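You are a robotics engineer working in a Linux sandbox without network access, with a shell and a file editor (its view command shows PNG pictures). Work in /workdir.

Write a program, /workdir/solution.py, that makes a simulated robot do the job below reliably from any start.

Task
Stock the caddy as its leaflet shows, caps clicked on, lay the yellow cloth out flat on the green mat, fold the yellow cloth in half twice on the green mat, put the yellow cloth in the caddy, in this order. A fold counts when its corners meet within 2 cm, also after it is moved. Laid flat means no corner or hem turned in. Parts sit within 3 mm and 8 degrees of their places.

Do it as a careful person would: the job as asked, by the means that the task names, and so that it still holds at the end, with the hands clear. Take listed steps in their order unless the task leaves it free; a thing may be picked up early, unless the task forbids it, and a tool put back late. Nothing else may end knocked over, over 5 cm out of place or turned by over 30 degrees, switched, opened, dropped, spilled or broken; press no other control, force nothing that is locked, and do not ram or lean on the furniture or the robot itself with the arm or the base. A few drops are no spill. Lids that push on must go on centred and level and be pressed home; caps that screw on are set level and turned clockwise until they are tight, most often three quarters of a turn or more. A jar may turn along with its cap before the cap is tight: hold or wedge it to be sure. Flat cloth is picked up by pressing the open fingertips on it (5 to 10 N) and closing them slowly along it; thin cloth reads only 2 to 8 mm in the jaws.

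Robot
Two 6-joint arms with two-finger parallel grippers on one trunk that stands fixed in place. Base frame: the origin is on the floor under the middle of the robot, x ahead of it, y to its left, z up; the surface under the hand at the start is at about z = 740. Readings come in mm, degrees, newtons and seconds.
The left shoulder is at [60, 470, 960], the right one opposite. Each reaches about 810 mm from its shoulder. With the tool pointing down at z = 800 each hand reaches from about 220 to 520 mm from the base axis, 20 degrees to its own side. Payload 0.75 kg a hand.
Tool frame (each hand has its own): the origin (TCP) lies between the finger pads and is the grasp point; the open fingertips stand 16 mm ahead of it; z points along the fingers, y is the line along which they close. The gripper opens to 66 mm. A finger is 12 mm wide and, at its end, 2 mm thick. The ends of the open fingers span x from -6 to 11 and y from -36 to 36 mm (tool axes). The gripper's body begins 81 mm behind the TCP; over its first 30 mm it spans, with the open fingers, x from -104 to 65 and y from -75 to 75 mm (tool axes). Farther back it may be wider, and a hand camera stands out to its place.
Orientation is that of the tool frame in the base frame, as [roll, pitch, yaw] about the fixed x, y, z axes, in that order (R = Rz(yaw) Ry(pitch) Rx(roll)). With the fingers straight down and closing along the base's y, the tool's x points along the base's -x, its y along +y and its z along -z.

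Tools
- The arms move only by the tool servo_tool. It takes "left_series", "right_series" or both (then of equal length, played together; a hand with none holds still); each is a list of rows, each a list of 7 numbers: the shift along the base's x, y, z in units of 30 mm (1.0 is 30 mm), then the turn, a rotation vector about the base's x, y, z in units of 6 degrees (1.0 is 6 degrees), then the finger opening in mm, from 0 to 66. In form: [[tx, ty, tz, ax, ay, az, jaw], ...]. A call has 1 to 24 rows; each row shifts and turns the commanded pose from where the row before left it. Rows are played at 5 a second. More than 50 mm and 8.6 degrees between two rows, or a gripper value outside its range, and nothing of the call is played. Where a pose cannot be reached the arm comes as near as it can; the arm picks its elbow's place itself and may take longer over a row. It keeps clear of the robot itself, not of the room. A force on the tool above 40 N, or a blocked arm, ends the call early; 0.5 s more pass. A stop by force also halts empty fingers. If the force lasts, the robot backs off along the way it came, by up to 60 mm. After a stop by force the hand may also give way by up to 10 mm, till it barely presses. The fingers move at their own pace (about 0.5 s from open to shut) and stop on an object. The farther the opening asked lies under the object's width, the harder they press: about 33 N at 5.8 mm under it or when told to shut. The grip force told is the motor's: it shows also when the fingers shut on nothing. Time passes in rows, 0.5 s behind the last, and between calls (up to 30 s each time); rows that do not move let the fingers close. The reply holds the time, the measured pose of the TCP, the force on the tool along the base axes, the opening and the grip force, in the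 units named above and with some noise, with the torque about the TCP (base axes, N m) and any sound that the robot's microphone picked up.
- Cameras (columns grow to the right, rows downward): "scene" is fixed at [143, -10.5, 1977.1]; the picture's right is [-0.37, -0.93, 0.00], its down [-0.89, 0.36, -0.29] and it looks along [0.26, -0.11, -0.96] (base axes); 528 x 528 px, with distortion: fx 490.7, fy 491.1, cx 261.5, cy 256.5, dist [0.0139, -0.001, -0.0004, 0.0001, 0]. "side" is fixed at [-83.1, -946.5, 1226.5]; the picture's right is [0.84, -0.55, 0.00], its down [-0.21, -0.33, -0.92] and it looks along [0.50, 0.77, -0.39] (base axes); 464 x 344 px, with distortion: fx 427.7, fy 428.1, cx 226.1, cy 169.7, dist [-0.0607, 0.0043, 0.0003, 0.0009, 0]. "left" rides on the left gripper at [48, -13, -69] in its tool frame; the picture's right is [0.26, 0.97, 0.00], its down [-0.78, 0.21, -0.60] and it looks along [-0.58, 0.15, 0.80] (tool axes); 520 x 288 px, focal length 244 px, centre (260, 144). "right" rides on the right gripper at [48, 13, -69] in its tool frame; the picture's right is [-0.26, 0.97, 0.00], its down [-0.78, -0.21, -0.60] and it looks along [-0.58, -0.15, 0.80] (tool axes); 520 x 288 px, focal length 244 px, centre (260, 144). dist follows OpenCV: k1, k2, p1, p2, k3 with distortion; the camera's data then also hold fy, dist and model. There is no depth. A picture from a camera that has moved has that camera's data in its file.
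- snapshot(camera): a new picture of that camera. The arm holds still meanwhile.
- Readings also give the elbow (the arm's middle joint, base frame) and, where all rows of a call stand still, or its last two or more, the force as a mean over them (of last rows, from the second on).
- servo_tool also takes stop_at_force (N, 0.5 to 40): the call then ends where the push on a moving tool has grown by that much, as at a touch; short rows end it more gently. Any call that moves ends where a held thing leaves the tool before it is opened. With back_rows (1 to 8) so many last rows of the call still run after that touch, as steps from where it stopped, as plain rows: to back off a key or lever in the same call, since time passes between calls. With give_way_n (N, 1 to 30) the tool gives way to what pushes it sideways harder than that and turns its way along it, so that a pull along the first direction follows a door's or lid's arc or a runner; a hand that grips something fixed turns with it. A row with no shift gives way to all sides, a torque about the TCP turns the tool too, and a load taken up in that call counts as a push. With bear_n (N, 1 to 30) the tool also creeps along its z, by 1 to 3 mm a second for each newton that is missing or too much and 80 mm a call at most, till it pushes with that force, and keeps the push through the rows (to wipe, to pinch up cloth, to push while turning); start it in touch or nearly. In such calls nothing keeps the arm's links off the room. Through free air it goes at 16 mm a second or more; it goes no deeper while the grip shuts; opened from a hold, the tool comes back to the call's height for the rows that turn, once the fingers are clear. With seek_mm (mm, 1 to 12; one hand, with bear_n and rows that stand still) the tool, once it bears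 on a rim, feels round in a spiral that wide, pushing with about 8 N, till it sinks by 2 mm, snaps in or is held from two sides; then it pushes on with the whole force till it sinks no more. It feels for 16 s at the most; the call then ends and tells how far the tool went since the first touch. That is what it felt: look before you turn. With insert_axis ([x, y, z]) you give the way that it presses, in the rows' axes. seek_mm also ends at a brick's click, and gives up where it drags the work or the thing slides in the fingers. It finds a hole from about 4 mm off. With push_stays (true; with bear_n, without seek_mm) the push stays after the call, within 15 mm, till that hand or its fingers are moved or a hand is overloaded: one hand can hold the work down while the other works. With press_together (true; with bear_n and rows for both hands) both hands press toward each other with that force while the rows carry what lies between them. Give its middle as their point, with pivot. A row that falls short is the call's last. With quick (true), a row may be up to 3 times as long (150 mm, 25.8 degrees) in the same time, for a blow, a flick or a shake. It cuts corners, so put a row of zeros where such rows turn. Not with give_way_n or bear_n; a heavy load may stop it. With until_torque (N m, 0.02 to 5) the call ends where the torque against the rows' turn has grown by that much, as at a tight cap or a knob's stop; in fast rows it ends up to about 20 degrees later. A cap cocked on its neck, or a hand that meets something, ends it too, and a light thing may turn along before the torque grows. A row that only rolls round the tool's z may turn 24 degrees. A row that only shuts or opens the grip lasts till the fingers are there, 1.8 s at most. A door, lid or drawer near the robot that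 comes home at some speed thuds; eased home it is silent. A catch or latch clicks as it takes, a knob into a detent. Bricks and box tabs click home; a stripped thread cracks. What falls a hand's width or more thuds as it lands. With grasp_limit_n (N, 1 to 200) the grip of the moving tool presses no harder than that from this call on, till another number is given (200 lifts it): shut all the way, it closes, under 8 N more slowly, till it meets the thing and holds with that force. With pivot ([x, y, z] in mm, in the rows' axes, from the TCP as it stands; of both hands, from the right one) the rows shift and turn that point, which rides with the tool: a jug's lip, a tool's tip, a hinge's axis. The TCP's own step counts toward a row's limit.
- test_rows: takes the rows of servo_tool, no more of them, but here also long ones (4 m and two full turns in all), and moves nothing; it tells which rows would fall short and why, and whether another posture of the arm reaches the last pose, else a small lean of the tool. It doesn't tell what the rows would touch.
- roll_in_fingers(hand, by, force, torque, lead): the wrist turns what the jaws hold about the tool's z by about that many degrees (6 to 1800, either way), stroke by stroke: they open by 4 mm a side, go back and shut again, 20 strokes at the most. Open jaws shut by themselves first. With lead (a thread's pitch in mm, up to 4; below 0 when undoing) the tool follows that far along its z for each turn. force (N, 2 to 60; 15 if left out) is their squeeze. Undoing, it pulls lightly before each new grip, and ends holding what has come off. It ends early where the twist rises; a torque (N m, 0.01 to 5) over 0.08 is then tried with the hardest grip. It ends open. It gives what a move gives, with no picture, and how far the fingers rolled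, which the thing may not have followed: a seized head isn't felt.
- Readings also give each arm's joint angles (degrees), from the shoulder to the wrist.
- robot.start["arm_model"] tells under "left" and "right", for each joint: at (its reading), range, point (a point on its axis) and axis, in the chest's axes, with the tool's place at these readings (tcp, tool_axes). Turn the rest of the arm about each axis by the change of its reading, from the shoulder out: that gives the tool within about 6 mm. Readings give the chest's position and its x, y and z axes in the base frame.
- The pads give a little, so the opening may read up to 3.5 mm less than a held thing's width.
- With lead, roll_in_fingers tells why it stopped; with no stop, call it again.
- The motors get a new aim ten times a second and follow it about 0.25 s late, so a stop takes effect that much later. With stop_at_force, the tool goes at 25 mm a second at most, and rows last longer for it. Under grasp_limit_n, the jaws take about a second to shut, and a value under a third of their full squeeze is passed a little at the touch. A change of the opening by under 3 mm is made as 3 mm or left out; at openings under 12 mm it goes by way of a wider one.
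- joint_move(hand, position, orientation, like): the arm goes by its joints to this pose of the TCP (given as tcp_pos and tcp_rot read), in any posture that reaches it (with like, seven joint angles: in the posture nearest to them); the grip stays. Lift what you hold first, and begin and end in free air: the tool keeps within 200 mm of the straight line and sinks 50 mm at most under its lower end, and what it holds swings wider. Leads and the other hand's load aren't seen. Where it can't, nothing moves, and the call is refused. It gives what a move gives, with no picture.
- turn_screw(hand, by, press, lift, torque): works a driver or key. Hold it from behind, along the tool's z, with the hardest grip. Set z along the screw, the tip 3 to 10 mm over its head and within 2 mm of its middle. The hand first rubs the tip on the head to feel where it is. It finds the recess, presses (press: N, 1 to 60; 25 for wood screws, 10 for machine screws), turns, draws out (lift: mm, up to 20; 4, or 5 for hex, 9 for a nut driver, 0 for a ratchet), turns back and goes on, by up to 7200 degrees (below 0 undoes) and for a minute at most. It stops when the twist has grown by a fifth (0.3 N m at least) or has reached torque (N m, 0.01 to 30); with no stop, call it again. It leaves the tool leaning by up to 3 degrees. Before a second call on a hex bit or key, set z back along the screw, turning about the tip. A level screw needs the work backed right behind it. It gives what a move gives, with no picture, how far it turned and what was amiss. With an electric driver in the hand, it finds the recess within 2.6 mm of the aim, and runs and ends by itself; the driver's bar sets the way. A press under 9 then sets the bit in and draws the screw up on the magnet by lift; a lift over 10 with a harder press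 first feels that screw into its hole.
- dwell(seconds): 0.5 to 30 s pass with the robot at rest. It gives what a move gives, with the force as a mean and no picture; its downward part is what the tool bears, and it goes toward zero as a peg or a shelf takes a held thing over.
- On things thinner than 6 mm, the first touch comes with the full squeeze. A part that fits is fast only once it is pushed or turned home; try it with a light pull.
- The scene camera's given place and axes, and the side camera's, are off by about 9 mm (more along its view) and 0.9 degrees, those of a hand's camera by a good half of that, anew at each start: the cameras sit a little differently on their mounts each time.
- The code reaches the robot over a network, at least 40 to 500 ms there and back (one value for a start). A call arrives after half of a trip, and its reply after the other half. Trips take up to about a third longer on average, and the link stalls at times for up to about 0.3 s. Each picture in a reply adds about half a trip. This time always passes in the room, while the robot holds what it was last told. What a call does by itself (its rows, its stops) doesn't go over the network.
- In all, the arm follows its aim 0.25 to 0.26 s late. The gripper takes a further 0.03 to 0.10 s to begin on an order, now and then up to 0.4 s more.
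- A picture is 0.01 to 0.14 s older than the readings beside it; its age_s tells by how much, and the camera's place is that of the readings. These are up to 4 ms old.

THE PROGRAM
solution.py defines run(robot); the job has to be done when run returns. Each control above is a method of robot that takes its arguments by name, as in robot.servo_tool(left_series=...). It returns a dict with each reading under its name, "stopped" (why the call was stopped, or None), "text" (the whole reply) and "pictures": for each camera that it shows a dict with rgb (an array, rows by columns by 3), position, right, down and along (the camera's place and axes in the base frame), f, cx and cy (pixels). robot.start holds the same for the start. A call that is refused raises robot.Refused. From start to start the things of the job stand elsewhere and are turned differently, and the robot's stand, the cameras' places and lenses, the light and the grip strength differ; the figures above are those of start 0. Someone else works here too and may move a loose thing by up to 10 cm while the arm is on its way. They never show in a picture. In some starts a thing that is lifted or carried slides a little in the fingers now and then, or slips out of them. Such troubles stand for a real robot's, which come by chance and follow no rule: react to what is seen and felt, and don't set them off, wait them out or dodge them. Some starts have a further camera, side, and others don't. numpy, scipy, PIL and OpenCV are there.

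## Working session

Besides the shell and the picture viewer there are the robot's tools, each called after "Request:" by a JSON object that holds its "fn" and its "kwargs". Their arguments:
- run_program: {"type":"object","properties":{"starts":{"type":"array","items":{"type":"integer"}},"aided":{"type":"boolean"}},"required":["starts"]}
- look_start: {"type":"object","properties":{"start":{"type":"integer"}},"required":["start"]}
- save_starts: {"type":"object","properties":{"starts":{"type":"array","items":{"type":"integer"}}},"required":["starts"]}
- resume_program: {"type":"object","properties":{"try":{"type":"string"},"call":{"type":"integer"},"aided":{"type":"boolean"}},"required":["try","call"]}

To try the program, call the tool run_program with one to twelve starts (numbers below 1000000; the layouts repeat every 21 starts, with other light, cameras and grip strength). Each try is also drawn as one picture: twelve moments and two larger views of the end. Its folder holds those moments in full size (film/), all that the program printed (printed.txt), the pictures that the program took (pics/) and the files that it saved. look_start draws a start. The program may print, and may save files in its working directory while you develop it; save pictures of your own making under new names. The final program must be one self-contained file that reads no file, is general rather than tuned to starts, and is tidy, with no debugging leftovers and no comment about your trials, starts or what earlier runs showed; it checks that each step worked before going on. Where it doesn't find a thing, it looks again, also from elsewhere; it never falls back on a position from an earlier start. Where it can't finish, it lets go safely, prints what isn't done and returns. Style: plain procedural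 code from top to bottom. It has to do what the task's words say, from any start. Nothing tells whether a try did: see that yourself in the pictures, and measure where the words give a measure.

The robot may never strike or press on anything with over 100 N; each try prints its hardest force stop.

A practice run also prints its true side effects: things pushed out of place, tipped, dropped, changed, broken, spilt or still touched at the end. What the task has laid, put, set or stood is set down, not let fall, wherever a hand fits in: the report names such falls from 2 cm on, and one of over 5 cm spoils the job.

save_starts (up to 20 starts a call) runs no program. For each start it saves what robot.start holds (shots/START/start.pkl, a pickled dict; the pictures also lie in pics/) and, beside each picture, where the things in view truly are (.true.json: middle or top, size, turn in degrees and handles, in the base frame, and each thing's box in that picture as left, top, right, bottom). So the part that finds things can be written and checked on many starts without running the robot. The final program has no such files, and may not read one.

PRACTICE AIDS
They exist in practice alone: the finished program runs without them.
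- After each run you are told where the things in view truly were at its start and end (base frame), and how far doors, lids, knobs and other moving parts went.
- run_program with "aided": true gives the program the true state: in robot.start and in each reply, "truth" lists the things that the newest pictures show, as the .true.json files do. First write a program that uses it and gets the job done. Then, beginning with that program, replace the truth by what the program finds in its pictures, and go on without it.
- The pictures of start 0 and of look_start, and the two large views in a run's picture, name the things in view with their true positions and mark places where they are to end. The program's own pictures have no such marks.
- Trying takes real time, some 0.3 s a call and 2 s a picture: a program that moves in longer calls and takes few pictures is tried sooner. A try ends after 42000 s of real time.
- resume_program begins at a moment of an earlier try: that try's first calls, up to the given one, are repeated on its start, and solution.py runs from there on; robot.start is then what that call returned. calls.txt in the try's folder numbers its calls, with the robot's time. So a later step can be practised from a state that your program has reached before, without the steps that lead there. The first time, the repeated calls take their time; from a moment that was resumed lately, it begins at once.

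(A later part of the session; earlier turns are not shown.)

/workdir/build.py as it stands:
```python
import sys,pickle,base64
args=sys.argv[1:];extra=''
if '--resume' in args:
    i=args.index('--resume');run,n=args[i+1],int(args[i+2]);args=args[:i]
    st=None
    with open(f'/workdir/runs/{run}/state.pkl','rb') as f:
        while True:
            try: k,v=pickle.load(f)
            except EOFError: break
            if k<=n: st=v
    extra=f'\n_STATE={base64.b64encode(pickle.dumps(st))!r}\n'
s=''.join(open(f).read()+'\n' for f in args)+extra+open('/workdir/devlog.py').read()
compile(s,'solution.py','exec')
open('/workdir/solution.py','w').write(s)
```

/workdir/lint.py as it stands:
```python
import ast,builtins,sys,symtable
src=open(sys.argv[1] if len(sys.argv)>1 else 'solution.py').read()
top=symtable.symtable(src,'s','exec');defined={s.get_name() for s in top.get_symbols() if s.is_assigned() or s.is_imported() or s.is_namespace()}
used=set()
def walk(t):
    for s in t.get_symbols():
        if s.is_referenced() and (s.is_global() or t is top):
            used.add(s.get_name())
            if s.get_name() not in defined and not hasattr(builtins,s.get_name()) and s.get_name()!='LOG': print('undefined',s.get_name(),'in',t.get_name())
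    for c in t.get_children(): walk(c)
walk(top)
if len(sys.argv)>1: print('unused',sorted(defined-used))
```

View /workdir/v/a.jpg

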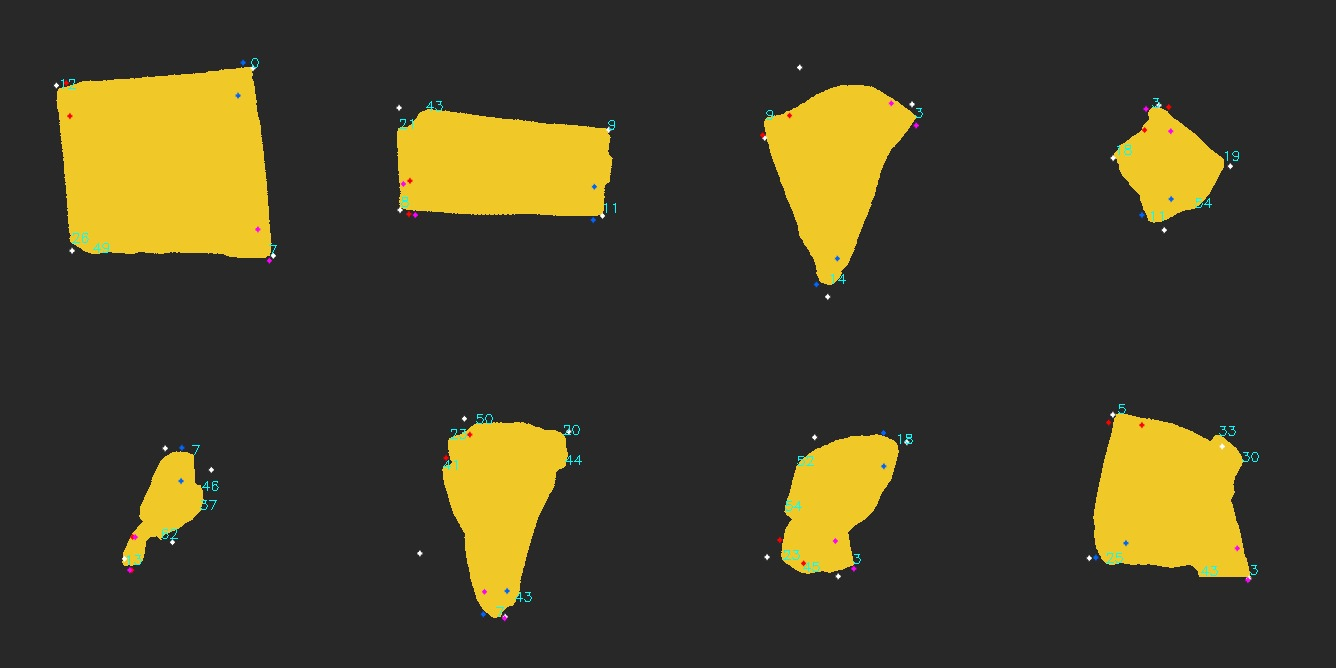

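```bash
cd /workdir && wc -l src/*.py exp/*.py && cat b.sh
```

```text
   263 src/calib.py
    96 src/cam.py
   281 src/cloth.py
   182 src/fold.py
   103 src/kin.py
   175 src/motion.py
   186 src/parts.py
   443 src/stock.py
    44 src/survey.py
    44 exp/c1.py
    20 exp/c2.py
    31 exp/c3.py
    33 exp/c4.py
    15 exp/c5.py
    15 exp/c6.py
    18 exp/c7.py
    26 exp/c8.py
    28 exp/cf.py
    38 exp/cl.py
    13 exp/e1.py
    22 exp/e2.py
    26 exp/e3.py
    15 exp/e4.py
    12 exp/e5.py
    15 exp/e6.py
    11 exp/e7.py
    55 exp/lib0.py
     1 exp/tab.py
  2211 total
#!/bin/sh
# b.sh exp/x.py : library + experiment -> solution.py
cd /workdir; L=""; for m in kin cam motion calib survey parts stock cloth fold; do [ -f src/$m.py ] && L="$L src/$m.py"; done
python3 build.py $L "$@"
python3 lint.py
```

```bash
cd /workdir && cat src/cloth.py
```

```text
# ---------------------------------------------------------------- seeing the cloth

SIDE = 290.0
CELL = 1.5
LEFTWARD = {"left": 1, "right": -1}
HEAPED, FLAT = (2, 12, 24, 36), (2,)  # the heights at which the cloth is looked for


def learn_scene():
    """Puts the scene camera right on the caddy, and finds the mat's front edge with it."""
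    raw = look("scene")
    fits = [fitted_to_caddy(view, (6, 4, 2.5)) for view in aimed_at_caddy(raw, 2.5, 3)]
    view = max(fits, key=lambda fit: len(fit[1][0]))[0]
    S["model"]["scene"] = np.r_[turn_vector(raw["R"].T @ view["R"]), raw["R"].T @ (view["t"] - raw["t"])]
    learn_colour_cast("scene", [view])
    xs, ys = S["caddy"][0] + np.arange(-330, -140), S["caddy"][1] + np.arange(-100, 400, 20)
    places = np.dstack([*np.meshgrid(xs, ys), np.full((len(ys), len(xs)), TABLE)])
    mat = ndimage.minimum_filter1d(sample(mat_colour(view), project(view, places)) > 0.5, 9)
    S["front"] = np.percentile([xs[row.argmax()] - 4 for row in mat if row.any()], 30)
    dbg("scene", S["model"]["scene"], [len(f[1][0]) for f in fits], S["front"], S["caddy"])


def on_mat(depth, aside):
    """The place on the mat so far behind its front edge and so far left of the caddy's middle."""
    return np.array([S["front"] + depth, S["caddy"][1] + aside, TABLE])


def cloth_chart(views, middle, heights, reach=330):
    """The table seen from above round a place: which cells hold the cloth, and where the first cell lies."""
    steps = np.arange(-reach, reach, CELL)
    places = np.dstack([*np.meshgrid(middle[0] + steps, middle[1] + steps), np.full((len(steps),) * 2, TABLE)])
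    maps = [np.dstack([colour_map(view, colour) * view["free"] for colour in ("cloth", "mat")]).astype(np.float32)
            for view in views]
    cloth = 0
    for height in heights:
        seen = np.max([cv2.remap(both, project(view, places + height * UP).astype(np.float32), None, cv2.INTER_LINEAR)
                       for view, both in zip(views, maps)], 0)
        cloth = np.maximum(cloth, np.minimum(seen[..., 0], 1 - seen[..., 1]))
    labels, count = ndimage.label(ndimage.binary_closing((cloth > 0.35) & (places[..., 0] > S["front"]), iterations=2))
    largest = 1 + np.argmax(np.bincount(labels.ravel(), minlength=2)[1:])
    return ndimage.binary_fill_holes(labels == largest), places[0, 0]


def on_cloth(chart, points):
    return sample(chart[0], (points - chart[1])[..., :2] / CELL, order=0) > 0


def area_of(chart):
    """The cloth's outline as a share of its whole area."""
    return chart[0].sum() * (CELL / SIDE)**2


def middle_of(chart):
    return chart[1] + CELL * at(ndimage.center_of_mass(chart[0])[::-1], 0)


def crossing(chart, start, direction):
    """Where a line from a point on the cloth leaves it."""
    line = start + np.arange(0, 90, 0.5)[:, None] * direction
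    return line[np.argmin(on_cloth(chart, line))]


def outline_of(chart):
    """Points 2 mm apart round the cloth, anticlockwise."""
    contour = max(cv2.findContours(chart[0].astype(np.uint8), cv2.RETR_EXTERNAL, cv2.CHAIN_APPROX_NONE)[0], key=len)
    points = chart[1] + CELL * np.c_[ndimage.gaussian_filter1d(contour[::-1, 0] + 0.0, 1, axis=0, mode="wrap"), np.zeros(len(contour))]
    way = np.r_[0, np.cumsum(np.linalg.norm(np.diff(points, axis=0), axis=1))]
    return np.column_stack([np.interp(np.arange(0, way[-1], 2), way, column) for column in points.T])


def tips_of(outline):
    """The outline's points that stick out: index, direction inwards, and how unlike a clean corner each is."""
    def arms(reach):
        return [(np.roll(outline, k, 0) - outline) / np.linalg.norm(np.roll(outline, k, 0) - outline, axis=1)[:, None]
                for k in (-reach, reach)]

    angles = [np.degrees(np.arctan2(np.cross(a, b)[:, 2], (a * b).sum(1))) % 360 for a, b in map(arms, (7, 14, 26))]
    sharpness = (angles[0] + angles[1]) / 2
    found = np.flatnonzero((sharpness == ndimage.minimum_filter1d(sharpness, 25, mode="wrap")) & (sharpness < 155))
    inwards = np.add(*arms(14))
    return [(i, unit(inwards[i]), np.mean([max(angle[i] - 97, 0.6 * (87 - angle[i]), 0) for angle in angles])) for i in found]


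def rectangle_of(outline):
    """The corners, anticlockwise, of the four straight sides that fit an outline, and how far each lies off it."""
    corners = np.c_[cv2.boxPoints(cv2.minAreaRect(outline[:, :2].astype(np.float32))), np.full(4, TABLE)]
    corners = corners[np.argsort([heading(corner - corners.mean(0)) for corner in corners])]
    for width in (25, 8):
        lines = []
        for a, b in zip(corners, np.roll(corners, -1, 0)):
            share, off = (outline - a) @ (b - a) / np.sum((b - a)**2), np.cross(unit(b - a), outline - a)[:, 2]
            near = (np.abs(share - 0.5) < 0.44) & (np.abs(off) < width)
            slope, start = np.polyfit(share[near], off[near], 1) if near.sum() > 15 else (0, 0)
            ends = [[*(end + by * np.cross(UP, unit(b - a)))[:2], 1] for end, by in ((a, start), (b, start + slope))]
            lines.append(np.cross(*ends))
        meets = np.cross(np.roll(lines, 1, 0), lines)
        corners = np.c_[meets[:, :2] / meets[:, 2:], np.full(4, TABLE)]
    rim = np.vstack([np.linspace(a, b, 60, endpoint=False) for a, b in zip(corners, np.roll(corners, -1, 0))])
    gaps = np.linalg.norm(rim[:, None] - outline, axis=2)
    return corners, max(gaps.min(1).max(), gaps.min(0).max())


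def sides_of(corners):
    return np.linalg.norm(np.roll(corners, -1, 0) - corners, axis=1)


def overlook(hand, middle):
    """A pose from which a hand's camera has the whole cloth in view, from the hand's own side."""
    camera, options = camera_in_tool(hand), []
    for azimuth in range(40, 111, 14):
        for lean in range(-8, 21, 7):
            for distance in (400, 450, 500):
                R = tool_frame(-azimuth * LEFTWARD[hand], lean)
                pose = pose_with(camera["t"] + distance * camera["R"][:, 2], middle - 30 * R[:, 0], R)
                options.append((strain(hand, pose) + abs(azimuth - 82) / 5 + abs(lean) / 3 + abs(distance - 480) / 12, pose))
    return min(options, key=lambda option: option[0])[1]


def find_cloth():
    """Looks at the cloth with the scene camera and both hands' cameras. Returns the views and its middle."""
    swing(PARKED, OPEN)
    views = [look("scene")]
    for search in (None, on_mat(200, 300), on_mat(200, 560), on_mat(170, 0)):
        if search is not None:
            hand = "left" if search[1] > S["caddy"][1] + 100 else "right"
            views.append(look_from(hand, overlook(hand, search)))
        chart = cloth_chart(views, on_mat(250, 270), (10,), 520)
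        if area_of(chart) > 0.05:
            break
    else:
        raise Stuck("the cloth is nowhere to be seen")
    middle = middle_of(chart)
    swing({hand: overlook(hand, middle) for hand in HANDS}, OPEN)
    return views[:1] + [look(hand) for hand in HANDS], middle


def has_moved(views, middle, hands):
    """True if these hands' cameras now see bare mat where the views showed the cloth."""
    before = ndimage.binary_erosion(cloth_chart(views, middle, HEAPED)[0], iterations=7)
    now = cloth_chart(views + [look(hand) for hand in hands], middle, HEAPED)[0]
    dbg("lost", round((before & ~now).sum() * CELL**2))
    return (before & ~now).sum() * CELL**2 > 400


# ---------------------------------------------------------------- handling the cloth

FINGERTIP = np.array([5.0, 0, TIP])
PINCH_OPENING = 50.0
GRIPPER = np.vstack(gripper_pieces(PINCH_OPENING))


def tip_pose(place, azimuth, lean):
    """The pose that puts the lowest part of the fingers' ends at a place."""
    return pose_with(FINGERTIP + [np.clip(lean / 3, -5, 5), 0, 0], place, tool_frame(azimuth, lean))


def tip_of(hand):
    p, R = tool_pose(hand)
    return p + R @ FINGERTIP


def holds(hand):
    return 0.5 < reading(hand, "gripper_width") < 25


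def stance(hand, places, azimuth):
    """How awkward it is to have the fingertips at these places with this azimuth, and the best lean for it."""
    options = []
    for lean in range(0, 41, 5):
        poses = [tip_pose(place, azimuth, lean) for place in places]
        cost = lean / 4 + max(strain(hand, pose) for pose in poses)
        if cost < min(options, default=(999,))[0]:
            room = min(clearance(GRIPPER @ pose[1].T + pose[0]) for pose in poses)
            options.append((cost + 12 * max(0, 10 - room), lean))
    return min(options)


def hands_apart(poses):
    clouds = [GRIPPER[::3] @ R.T + p for p, R in poses.values()]
    return np.linalg.norm(clouds[0][:, None] - clouds[1], axis=2).min()


def hover(poses, opening):
    return swing({hand: shifted(pose, 110 * UP) for hand, pose in poses.items()}, opening)


def touch_down(poses, force):
    """Brings the fingertips down on the cloth and has them bear on it. False if something was in the way."""
    return all(follow({hand: [shifted(pose, height * UP)] for hand, pose in poses.items()}, step=26)
               for height in (28, 10, 1)) and press(poses, force)


def lift_off(hands, by=110):
    follow({hand: [shifted(tool_pose(hand), by * UP)] for hand in hands}, step=30)


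def pinch(poses, force=7):
    """Presses the open fingertips on the cloth at these poses and closes them slowly along it. True if all hold it."""
    if touch_down(poses, force):
        opening = max(S["jaw"][hand] for hand in poses)
        rows = np.array([[0, 0, -0.004, 0, 0, 0, jaw] for jaw in [*np.arange(opening - 4, 3, -4), 0]])
        send({hand: rows for hand in poses}, grasp_limit_n=200)
        still(poses, [0, 0])
    dbg("pinch", [(h, tip_of(h) - poses[h][0] - poses[h][1] @ FINGERTIP, reading(h, "gripper_width")) for h in poses])
    return all(holds(hand) for hand in poses)


def let_go(hands):
    """Opens the fingers and draws them back along their own line."""
    still(hands, [12, 20, 28, 34])
    follow({hand: [shifted(tool_pose(hand), -25 * tool_pose(hand)[1][:, 2])] for hand in hands}, step=14)
    lift_off(hands)


def slide(strokes, force=6):
    """Presses shut fingertips on the cloth and draws it along. A stroke is a start and an end for a hand."""
    starts = {}
    for hand, stroke in strokes.items():
        (cost, lean), azimuth = min((stance(hand, stroke, radial(hand, stroke[0]) + by), radial(hand, stroke[0]) + by)
                                    for by in (0, 25, -25, 50, -50))
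        if cost < 150:
            starts[hand] = tip_pose(stroke[0], azimuth, lean)
    if starts and hover(starts, 0) and touch_down(starts, force):
        follow({hand: [shifted(tool_pose(hand), strokes[hand][1] - strokes[hand][0])] for hand in starts},
               step=8, push=-force * UP)
        dbg("slid", [(h, tip_of(h) - strokes[h][1]) for h in starts])
        lift_off(starts)


def held_line():
    """The middle of the line between both hands' fingertips, the yaw square to it, and half its length."""
    left, right = tip_of("left"), tip_of("right")
    return (left + right) / 2, wrap(heading(left - right) - 90), np.linalg.norm(left - right) / 2


def stretch():
    """Draws the hands apart until the cloth between them holds them back."""
    for step in range(16):
        _, yaw, before = held_line()
        done = follow({hand: [shifted(tool_pose(hand), 7 * side * towards(yaw + 90))] for hand, side in LEFTWARD.items()})
        half = held_line()[2]
        if not done or step and half - before < 4.5 or half > 0.62 * SIDE:
            break
    dbg("stretched", step, round(2 * half))


def carried(hand, place, R):
    """A pose with the fingertips at a place, tipped away from the shoulder as far as the arm's reach asks."""
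    across = np.cross(towards(radial(hand, place)), UP)
    for by in range(0, 60, 2):
        pose = pose_with(FINGERTIP, place, turn(by * across) @ R)
        if wrist_span(hand, pose) < 578:
            break
    return pose


def carry(stations, half, step=28):
    """Leads a line held by both hands through stations: its middle, the yaw square to it, and the fingers' tilt."""
    lean = max(6, (110 - half) * 0.7)
    return follow({hand: [carried(hand, middle + side * half * towards(yaw + 90),
                                  turn(-tilt * towards(yaw + 90)) @ tool_frame(yaw - 87 * side, lean))
                          for middle, yaw, tilt in stations] for hand, side in LEFTWARD.items()}, step=step)


def trail(end, direction, length, tilt=0):
    """The way, with the fingers' tilt, that lays down what hangs so far from the fingertips and ends at a place."""
    return [(end - back * length * direction + height * UP, share * tilt)
            for back, height, share in ((1.1, length + 25, 0), (1.08, length, 0), (0.88, 0.82 * length, 0.3),
                                        (0.45, 0.34 * length + 8, 0.8), (0.18, 0.1 * length + 16, 1), (0, 20, 1))]


def set_down(hands):
    """Lowers whatever these hands hold of the cloth onto the mat, and lets go."""
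    for hand in hands:
        if holds(hand):
            (_, R), tip, goal = tool_pose(hand), tip_of(hand), on_mat(150, 280 + 70 * LEFTWARD[hand])
            if tip[2] > TABLE + 30:
                go(hand, *[carried(hand, at(goal, z), tool_frame(radial(hand, goal), 0)) for z in (max(tip[2], TABLE + 150), TABLE + 35)], step=28)
        let_go([hand])
        swing({hand: PARKED[hand]}, OPEN)
```

```bash
cd /workdir && cat src/fold.py && cat exp/cl.py && cat devlog.py src/devlog.py 2>/dev/null
```

```text
# ---------------------------------------------------------------- spreading the cloth

def tip_grip(hand, chart, tip, inward, azimuth, turns):
    """The cost and pose of the best pinch at a tip of the cloth: one finger just off its rim, the other on it."""
    options = [(999, None)]
    for by in turns:
        across = towards(azimuth + by + 90)
        across *= np.sign(across @ inward)
        rim = crossing(chart, tip + 17 * inward + 6 * across, -across)
        under = rim + across * np.array([[20], [44], [44], [44]]) + towards(azimuth + by) * np.array([[0], [0], [5], [-5]])
        cost, lean = stance(hand, [rim + 19 * across], azimuth + by)
        options.append((cost + abs(by) / 5 + 25 * np.sum(~on_cloth(chart, under)), tip_pose(rim + 19 * across, azimuth + by, lean)))
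    return min(options, key=lambda option: option[0])


def tip_costs(outline, avoided):
    """The outline's tips, each made the dearer the nearer it is to places that are to be avoided."""
    return [(i, inward, cost + sum(30 * ramp(np.linalg.norm((outline[i] - place)[:2]), 75, 45) for place in avoided))
            for i, inward, cost in tips_of(outline)]


def best_hem(chart, avoided):
    """Grips for both hands at the ends of what looks most like a hem: cost, poses, and the hem's length."""
    outline, hems = outline_of(chart), []
    tips = tip_costs(outline, avoided)
    for a in tips:
        for b in tips:
            chord = outline[b[0]] - outline[a[0]]
            length = np.linalg.norm(chord)
            if 160 < length < SIDE + 20:
                between = np.roll(outline, -a[0], 0)[:(b[0] - a[0]) % len(outline)]
                off = np.cross(between - outline[a[0]], unit(chord))[:, 2]
                hems.append((a[2] + b[2] + 0.7 * off.max() - 0.15 * off.min() + 0.15 * abs(SIDE - length), a, b, length))
    best = (999, None, 0)
    for cost, a, b, length in sorted(hems, key=lambda hem: hem[0])[:6]:
        for left, right in ((a, b), (b, a)):
            along = outline[right[0]] - outline[left[0]]
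            if cost < best[0] and along[1] < 0.2 * length:
                grips = {hand: tip_grip(hand, chart, outline[tip[0]], tip[1], heading(side * along), range(-60, 61, 15))
                         for (hand, side), tip in zip(LEFTWARD.items(), (left, right))}
                poses = {hand: grip[1] for hand, grip in grips.items()}
                total = cost + 0.5 * sum(grip[0] for grip in grips.values()) + 3 * max(0, 45 - hands_apart(poses))
                best = min(best, (total, poses, length), key=lambda option: option[0])
    return best


def best_tip(chart, avoided):
    """The hand and pose for the tip of the cloth that is best taken by one hand."""
    outline, options = outline_of(chart), []
    for i, inward, cost in tip_costs(outline, avoided):
        for hand in HANDS:
            effort, pose = tip_grip(hand, chart, outline[i], inward, radial(hand, outline[i]), range(-80, 81, 20))
            options.append((cost + 0.7 * effort + 60 * (hand == "right"), hand, pose))
    return min(options, key=lambda option: option[0])


def trail_out(hand):
    """Lifts the cloth by the tip that one hand holds and trails it out on the mat beside the caddy."""
    tip, R = tip_of(hand), tool_pose(hand)[1]
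    start = on_mat(185, max(200, -40 - S["caddy"][1]))
    if hand == "left":
        path = [place for place, _ in trail(start + [0, 390, 0], towards(90), 360)]
    else:
        path = [start + 200 * UP, start + [-60, 40, 35]]
    poses = [carried(hand, place, tool_frame(radial(hand, place), 0)) for place in path]
    return go(hand, carried(hand, tip + 70 * UP, R), carried(hand, at(tip, TABLE + 220), R), *poses, step=32) and holds(hand)


def lay_by_hem(length, middle):
    """Lifts the cloth by the hem that both hands hold and lays it out, hem first. Returns the way it went, or None."""
    line, yaw, half = held_line()
    direction = towards(0) * np.sign((line - middle) @ towards(yaw))
    above = on_mat(175, 280)
    shares = np.linspace(0, 1, 6)[1:]
    if not carry([(line + 60 * UP, yaw, 0)] + [(line + share * (above - line) + (100 + 230 * share**0.6) * UP, yaw * (1 - share), 0)
                                               for share in shares], half):
        return None
    if length < SIDE - 10:
        stretch()
        half = held_line()[2]
    end = on_mat(330 if direction[0] > 0 else 25, 280)
    done = carry([(place, 0, tilt) for place, tilt in trail(end, direction, 255)], half, 26)
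    return direction if done and all(holds(hand) for hand in HANDS) else None


def smooth(corners, direction):
    """Draws the cloth against a direction by the two corners on that side, which pulls out the hem opposite."""
    pair = sorted(sorted(corners, key=lambda corner: corner @ direction)[:2], key=lambda corner: -corner[1])
    across, strokes = unit(pair[0] - pair[1]), {}
    for (hand, side), corner in zip(LEFTWARD.items(), pair):
        start = corner + 24 * direction - 22 * side * across
        strokes[hand] = start, start - 55 * direction + 10 * side * across
    slide(strokes)


def is_flat(corners, flaw):
    diagonals = np.linalg.norm(corners[:2] - corners[2:], axis=1)
    return flaw < 8 and sides_of(corners).min() > SIDE - 13 and abs(diagonals[0] - diagonals[1]) < 22


def spread_cloth():
    """Lays the cloth out flat. Returns its corners, with the views that show them."""
    avoided, laid = [], None
    for attempt in range(14):
        views, middle = find_cloth()
        chart = cloth_chart(views, middle, FLAT)
        corners, flaw = rectangle_of(outline_of(chart))
        report("see %d" % attempt); dbg("  area", round(area_of(chart), 2), "flaw", round(flaw, 1), sides_of(corners).round())
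        if is_flat(corners, flaw) and np.linalg.norm(middle - on_mat(175, 280)) < 70:
            return corners, views
        if laid is not None and area_of(chart) > 0.8 and sides_of(corners).min() > SIDE - 55:
            smooth(corners, laid)
            avoided, laid = [place - 40 * laid for place in avoided], None
            continue
        chart, laid = cloth_chart(views, middle, HEAPED), None
        cost, poses, length = best_hem(chart, avoided)
        dbg("  hem", round(cost), round(length))
        if cost > 110:
            cost, hand, pose = best_tip(chart, avoided)
            poses = {hand: pose}
        dbg("  grips", round(cost), [(h, (p + R @ FINGERTIP).round()[:2], round(heading(-R[:, 0]))) for h, (p, R) in poses.items()])
        swing({hand: PARKED[hand] for hand in HANDS if hand not in poses})
        if not hover(poses, PINCH_OPENING):
            avoided += [pose[0] for pose in poses.values()]
            continue
        if has_moved(views, middle, poses):
            continue
        if not pinch(poses):
            avoided += [pose[0] for hand, pose in poses.items() if not holds(hand)]
            let_go(poses)
            continue
        laid = lay_by_hem(length, middle) if len(poses) == 2 else None
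        if laid is None and not (len(poses) == 1 and trail_out(*poses)):
            set_down(poses)
            avoided = []
            continue
        avoided = [tip_of(hand) for hand in poses]
        let_go(poses)
    raise Stuck("the cloth could not be laid out flat")


# ---------------------------------------------------------------- folding the cloth

def halfway_points(corners):
    """The middles of the cloth's left and right sides."""
    middles = (corners + np.roll(corners, -1, 0)) / 2
    return middles[middles[:, 1].argmax()], middles[middles[:, 1].argmin()]


def lay_fold(hand, end, tilt):
    """Lifts the fold that one hand holds and lays it down towards the robot."""
    tip, R = tip_of(hand), tool_pose(hand)[1]
    way = [(place, turn([0, -by, 0]) @ tool_frame(-90 * LEFTWARD[hand], 0)) for place, by in trail(end, towards(180), 130, tilt)]
    way = [(tip + 70 * UP, R), (tip + 175 * UP, R), (at(way[0][0], tip[2] + 175), way[0][1])] + way
    poses = [carried(hand, *station) for station in way]
    return go(hand, *poses[:3], step=24) and go(hand, *poses[3:], step=20) and holds(hand)


def fold_first(corners, views, tilt):
    """Pinches the middles of both side hems, so that the halves hang together, and lays them down."""
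    left, right = halfway_points(corners)
    along, poses = unit(left - right), {}
    for (hand, side), point in zip(LEFTWARD.items(), (left, right)):
        place, azimuth = point - 14 * side * along, heading(-side * along)
        poses[hand] = tip_pose(place, azimuth, stance(hand, [place], azimuth)[1])
    if not hover(poses, PINCH_OPENING) or has_moved(views, corners.mean(0), HANDS) or not pinch(poses):
        return False
    line, yaw, half = held_line()
    way = [(place, 0, by) for place, by in trail(on_mat(85, 280), towards(180), 125, tilt)]
    return (carry([(line + 80 * UP, yaw, 0), (line + 165 * UP, yaw, 0), way[0]], half + 1, 24) and carry(way[1:], half + 1, 20)
            and all(holds(hand) for hand in HANDS))


def fold_second(corners, views, tilt):
    """Pinches the strip in its middle, so that its halves hang together, and lays them down."""
    left, right = halfway_points(corners)
    place, azimuth = (left + right) / 2, heading(left - right) - 90
    pose = tip_pose(place, azimuth, stance("left", [place], azimuth)[1])
    swing({"right": PARKED["right"]})
    return (hover({"left": pose}, OPEN) and not has_moved(views, place, ["left"]) and pinch({"left": pose}, 9)
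            and lay_fold("left", on_mat(85, max(205, -50 - S["caddy"][1])), tilt))
NAMES=dict(bottle='blue spray bottle',tube='swab tube',brush='yellow dusting brush',puffer='red air puffer',cap='orange spray cap',lid='green swab lid')
KNOWN={}
def true_off(name): return None
def remember():
    for t in LOG.truth or []: KNOWN[t['name']]=t
def W(p):
    return from_caddy(np.array(p,float)-at(KNOWN['c0'],TABLE))
def corners():
    remember(); return W(KNOWN['yellow cloth']['own_corners'])
def report(tag):
    remember(); c=KNOWN['yellow cloth']
    dbg(tag,corners().round().astype(int).tolist(),c['lies_open'],c['top_z'],[reading(h,'gripper_width') for h in HANDS],{k:v for k,v in c.items() if k not in ('name','centre','corners','top_z','own_corners','lies_open','box')} or '')
def quick_prepare(robot,clear=True):
    begin(robot); S.update(feet={},seated=[]); remember()
    e=TAB[str([int(v) for v in KNOWN['yellow cloth']['centre'][:2]])]; KNOWN.update(e['things']); KNOWN['start']=e['start']
    KNOWN['c0']=KNOWN['white cleaning caddy']['centre'][:2]; S['caddy']=np.array(e['caddy'])
    for h in HANDS: S['model'][h]=np.array(e[h][0]); S['gain'][h]=np.array(e[h][1])
    S['leaflet']=S['caddy'][0]+158; swing(PARKED,OPEN)
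    if not clear: return
    k=0
    for n,full in NAMES.items():
        if full in KNOWN and KNOWN[full]['centre'][1]>KNOWN['c0'][1]+60:
            f=at(W(KNOWN[full]['centre']),TABLE); az=radial('right',f)
            lean=next(l for l in range(0,50,5) if strain('right',shifted(grip_pose(n,f,az,l),110*UP))<100)
            g=grip_pose(n,f,az,lean); rise('right',900); swing({'right':(at(g[0],900),g[1])},OPEN); descend('right',g,(30,0)); still(['right'],[0]); rise('right',930)
            swing({'right':(np.array([480,S['caddy'][1]-230,900.]),tool_frame(0,0))}); still(['right'],[OPEN]); k+=1
    rise('right',930); swing(PARKED,OPEN)
def lean_for(hand,places,az,least=0):
    return next((l for l in range(least,60,3) if all(strain(hand,tip_pose(p,az,l))<100 and np.linalg.norm(tip_pose(p,az,l)[0]-HAND_LENGTH*tool_frame(az,l)[:,2]-SHOULDER[hand])<585 for p in places)),45)
def shots():
    look('scene')
    try: look('side')
    except Stuck: pass
def overview(cy):
    swing(PARKED,OPEN); shots()
    look_from('left',viewpoint('left',np.array([430,cy,TABLE]),-45,-15,480)); swing({'left':PARKED['left']})
def release(hands,up=60):
    still(hands,[25]); follow({h:[shifted(tool_pose(h),up*UP)] for h in hands})

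# ---- dev logging (not part of the final program)
import pickle as _pk
class _Log:
    def __init__(s, r):
        s._r = r; s.Refused = r.Refused; s.start = r.start; s.n = 0; s.truth = r.start.get('truth'); s.t = 0
        s._g = open('state.pkl', 'wb'); s._f = open('log.pkl', 'wb'); s._w('start', {}, r.start)
    def _w(s, name, kw, rep):
        _pk.dump((s.n, name, kw, rep), s._f); s._f.flush()
    def __getattr__(s, name):
        f = getattr(s._r, name)
        def g(**kw):
            rep = f(**kw); s.n += 1
            if rep.get('truth'): s.truth = rep['truth']
            s.t = rep.get('time', s.t)
            s._w(name, kw, rep)
            _pk.dump((s.n, ({k: v for k, v in S.items() if k not in ('robot', 'fingers', 'FIT', 'views')}, globals().get('KNOWN'))), s._g); s._g.flush()
            return rep
        return g
_run = run
def run(robot):
    import builtins
    lg = _Log(robot)
    globals()['LOG'] = lg
    globals()['print'] = lambda *a, **k: builtins.print('[%d %.0fs]' % (lg.n, lg.t), *a, flush=True, **k)
    np.set_printoptions(precision=1, suppress=True, linewidth=200)
    _run(lg)
def dbg(*a):
    import builtins
    with open('dbg.txt','a') as f: builtins.print('[%d %.0fs]' % (LOG.n, LOG.t), *a, file=f)
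def true(name):
    for t in LOG.truth or []:
        if name in t['name']: return t
def restore(robot):
    import base64
    st, known = _pk.loads(base64.b64decode(_STATE))
    S.clear(); S.update(st); S['robot'] = robot
    if 'time' in robot.start: S['reading'] = robot.start
    if known: KNOWN.update(known)
```

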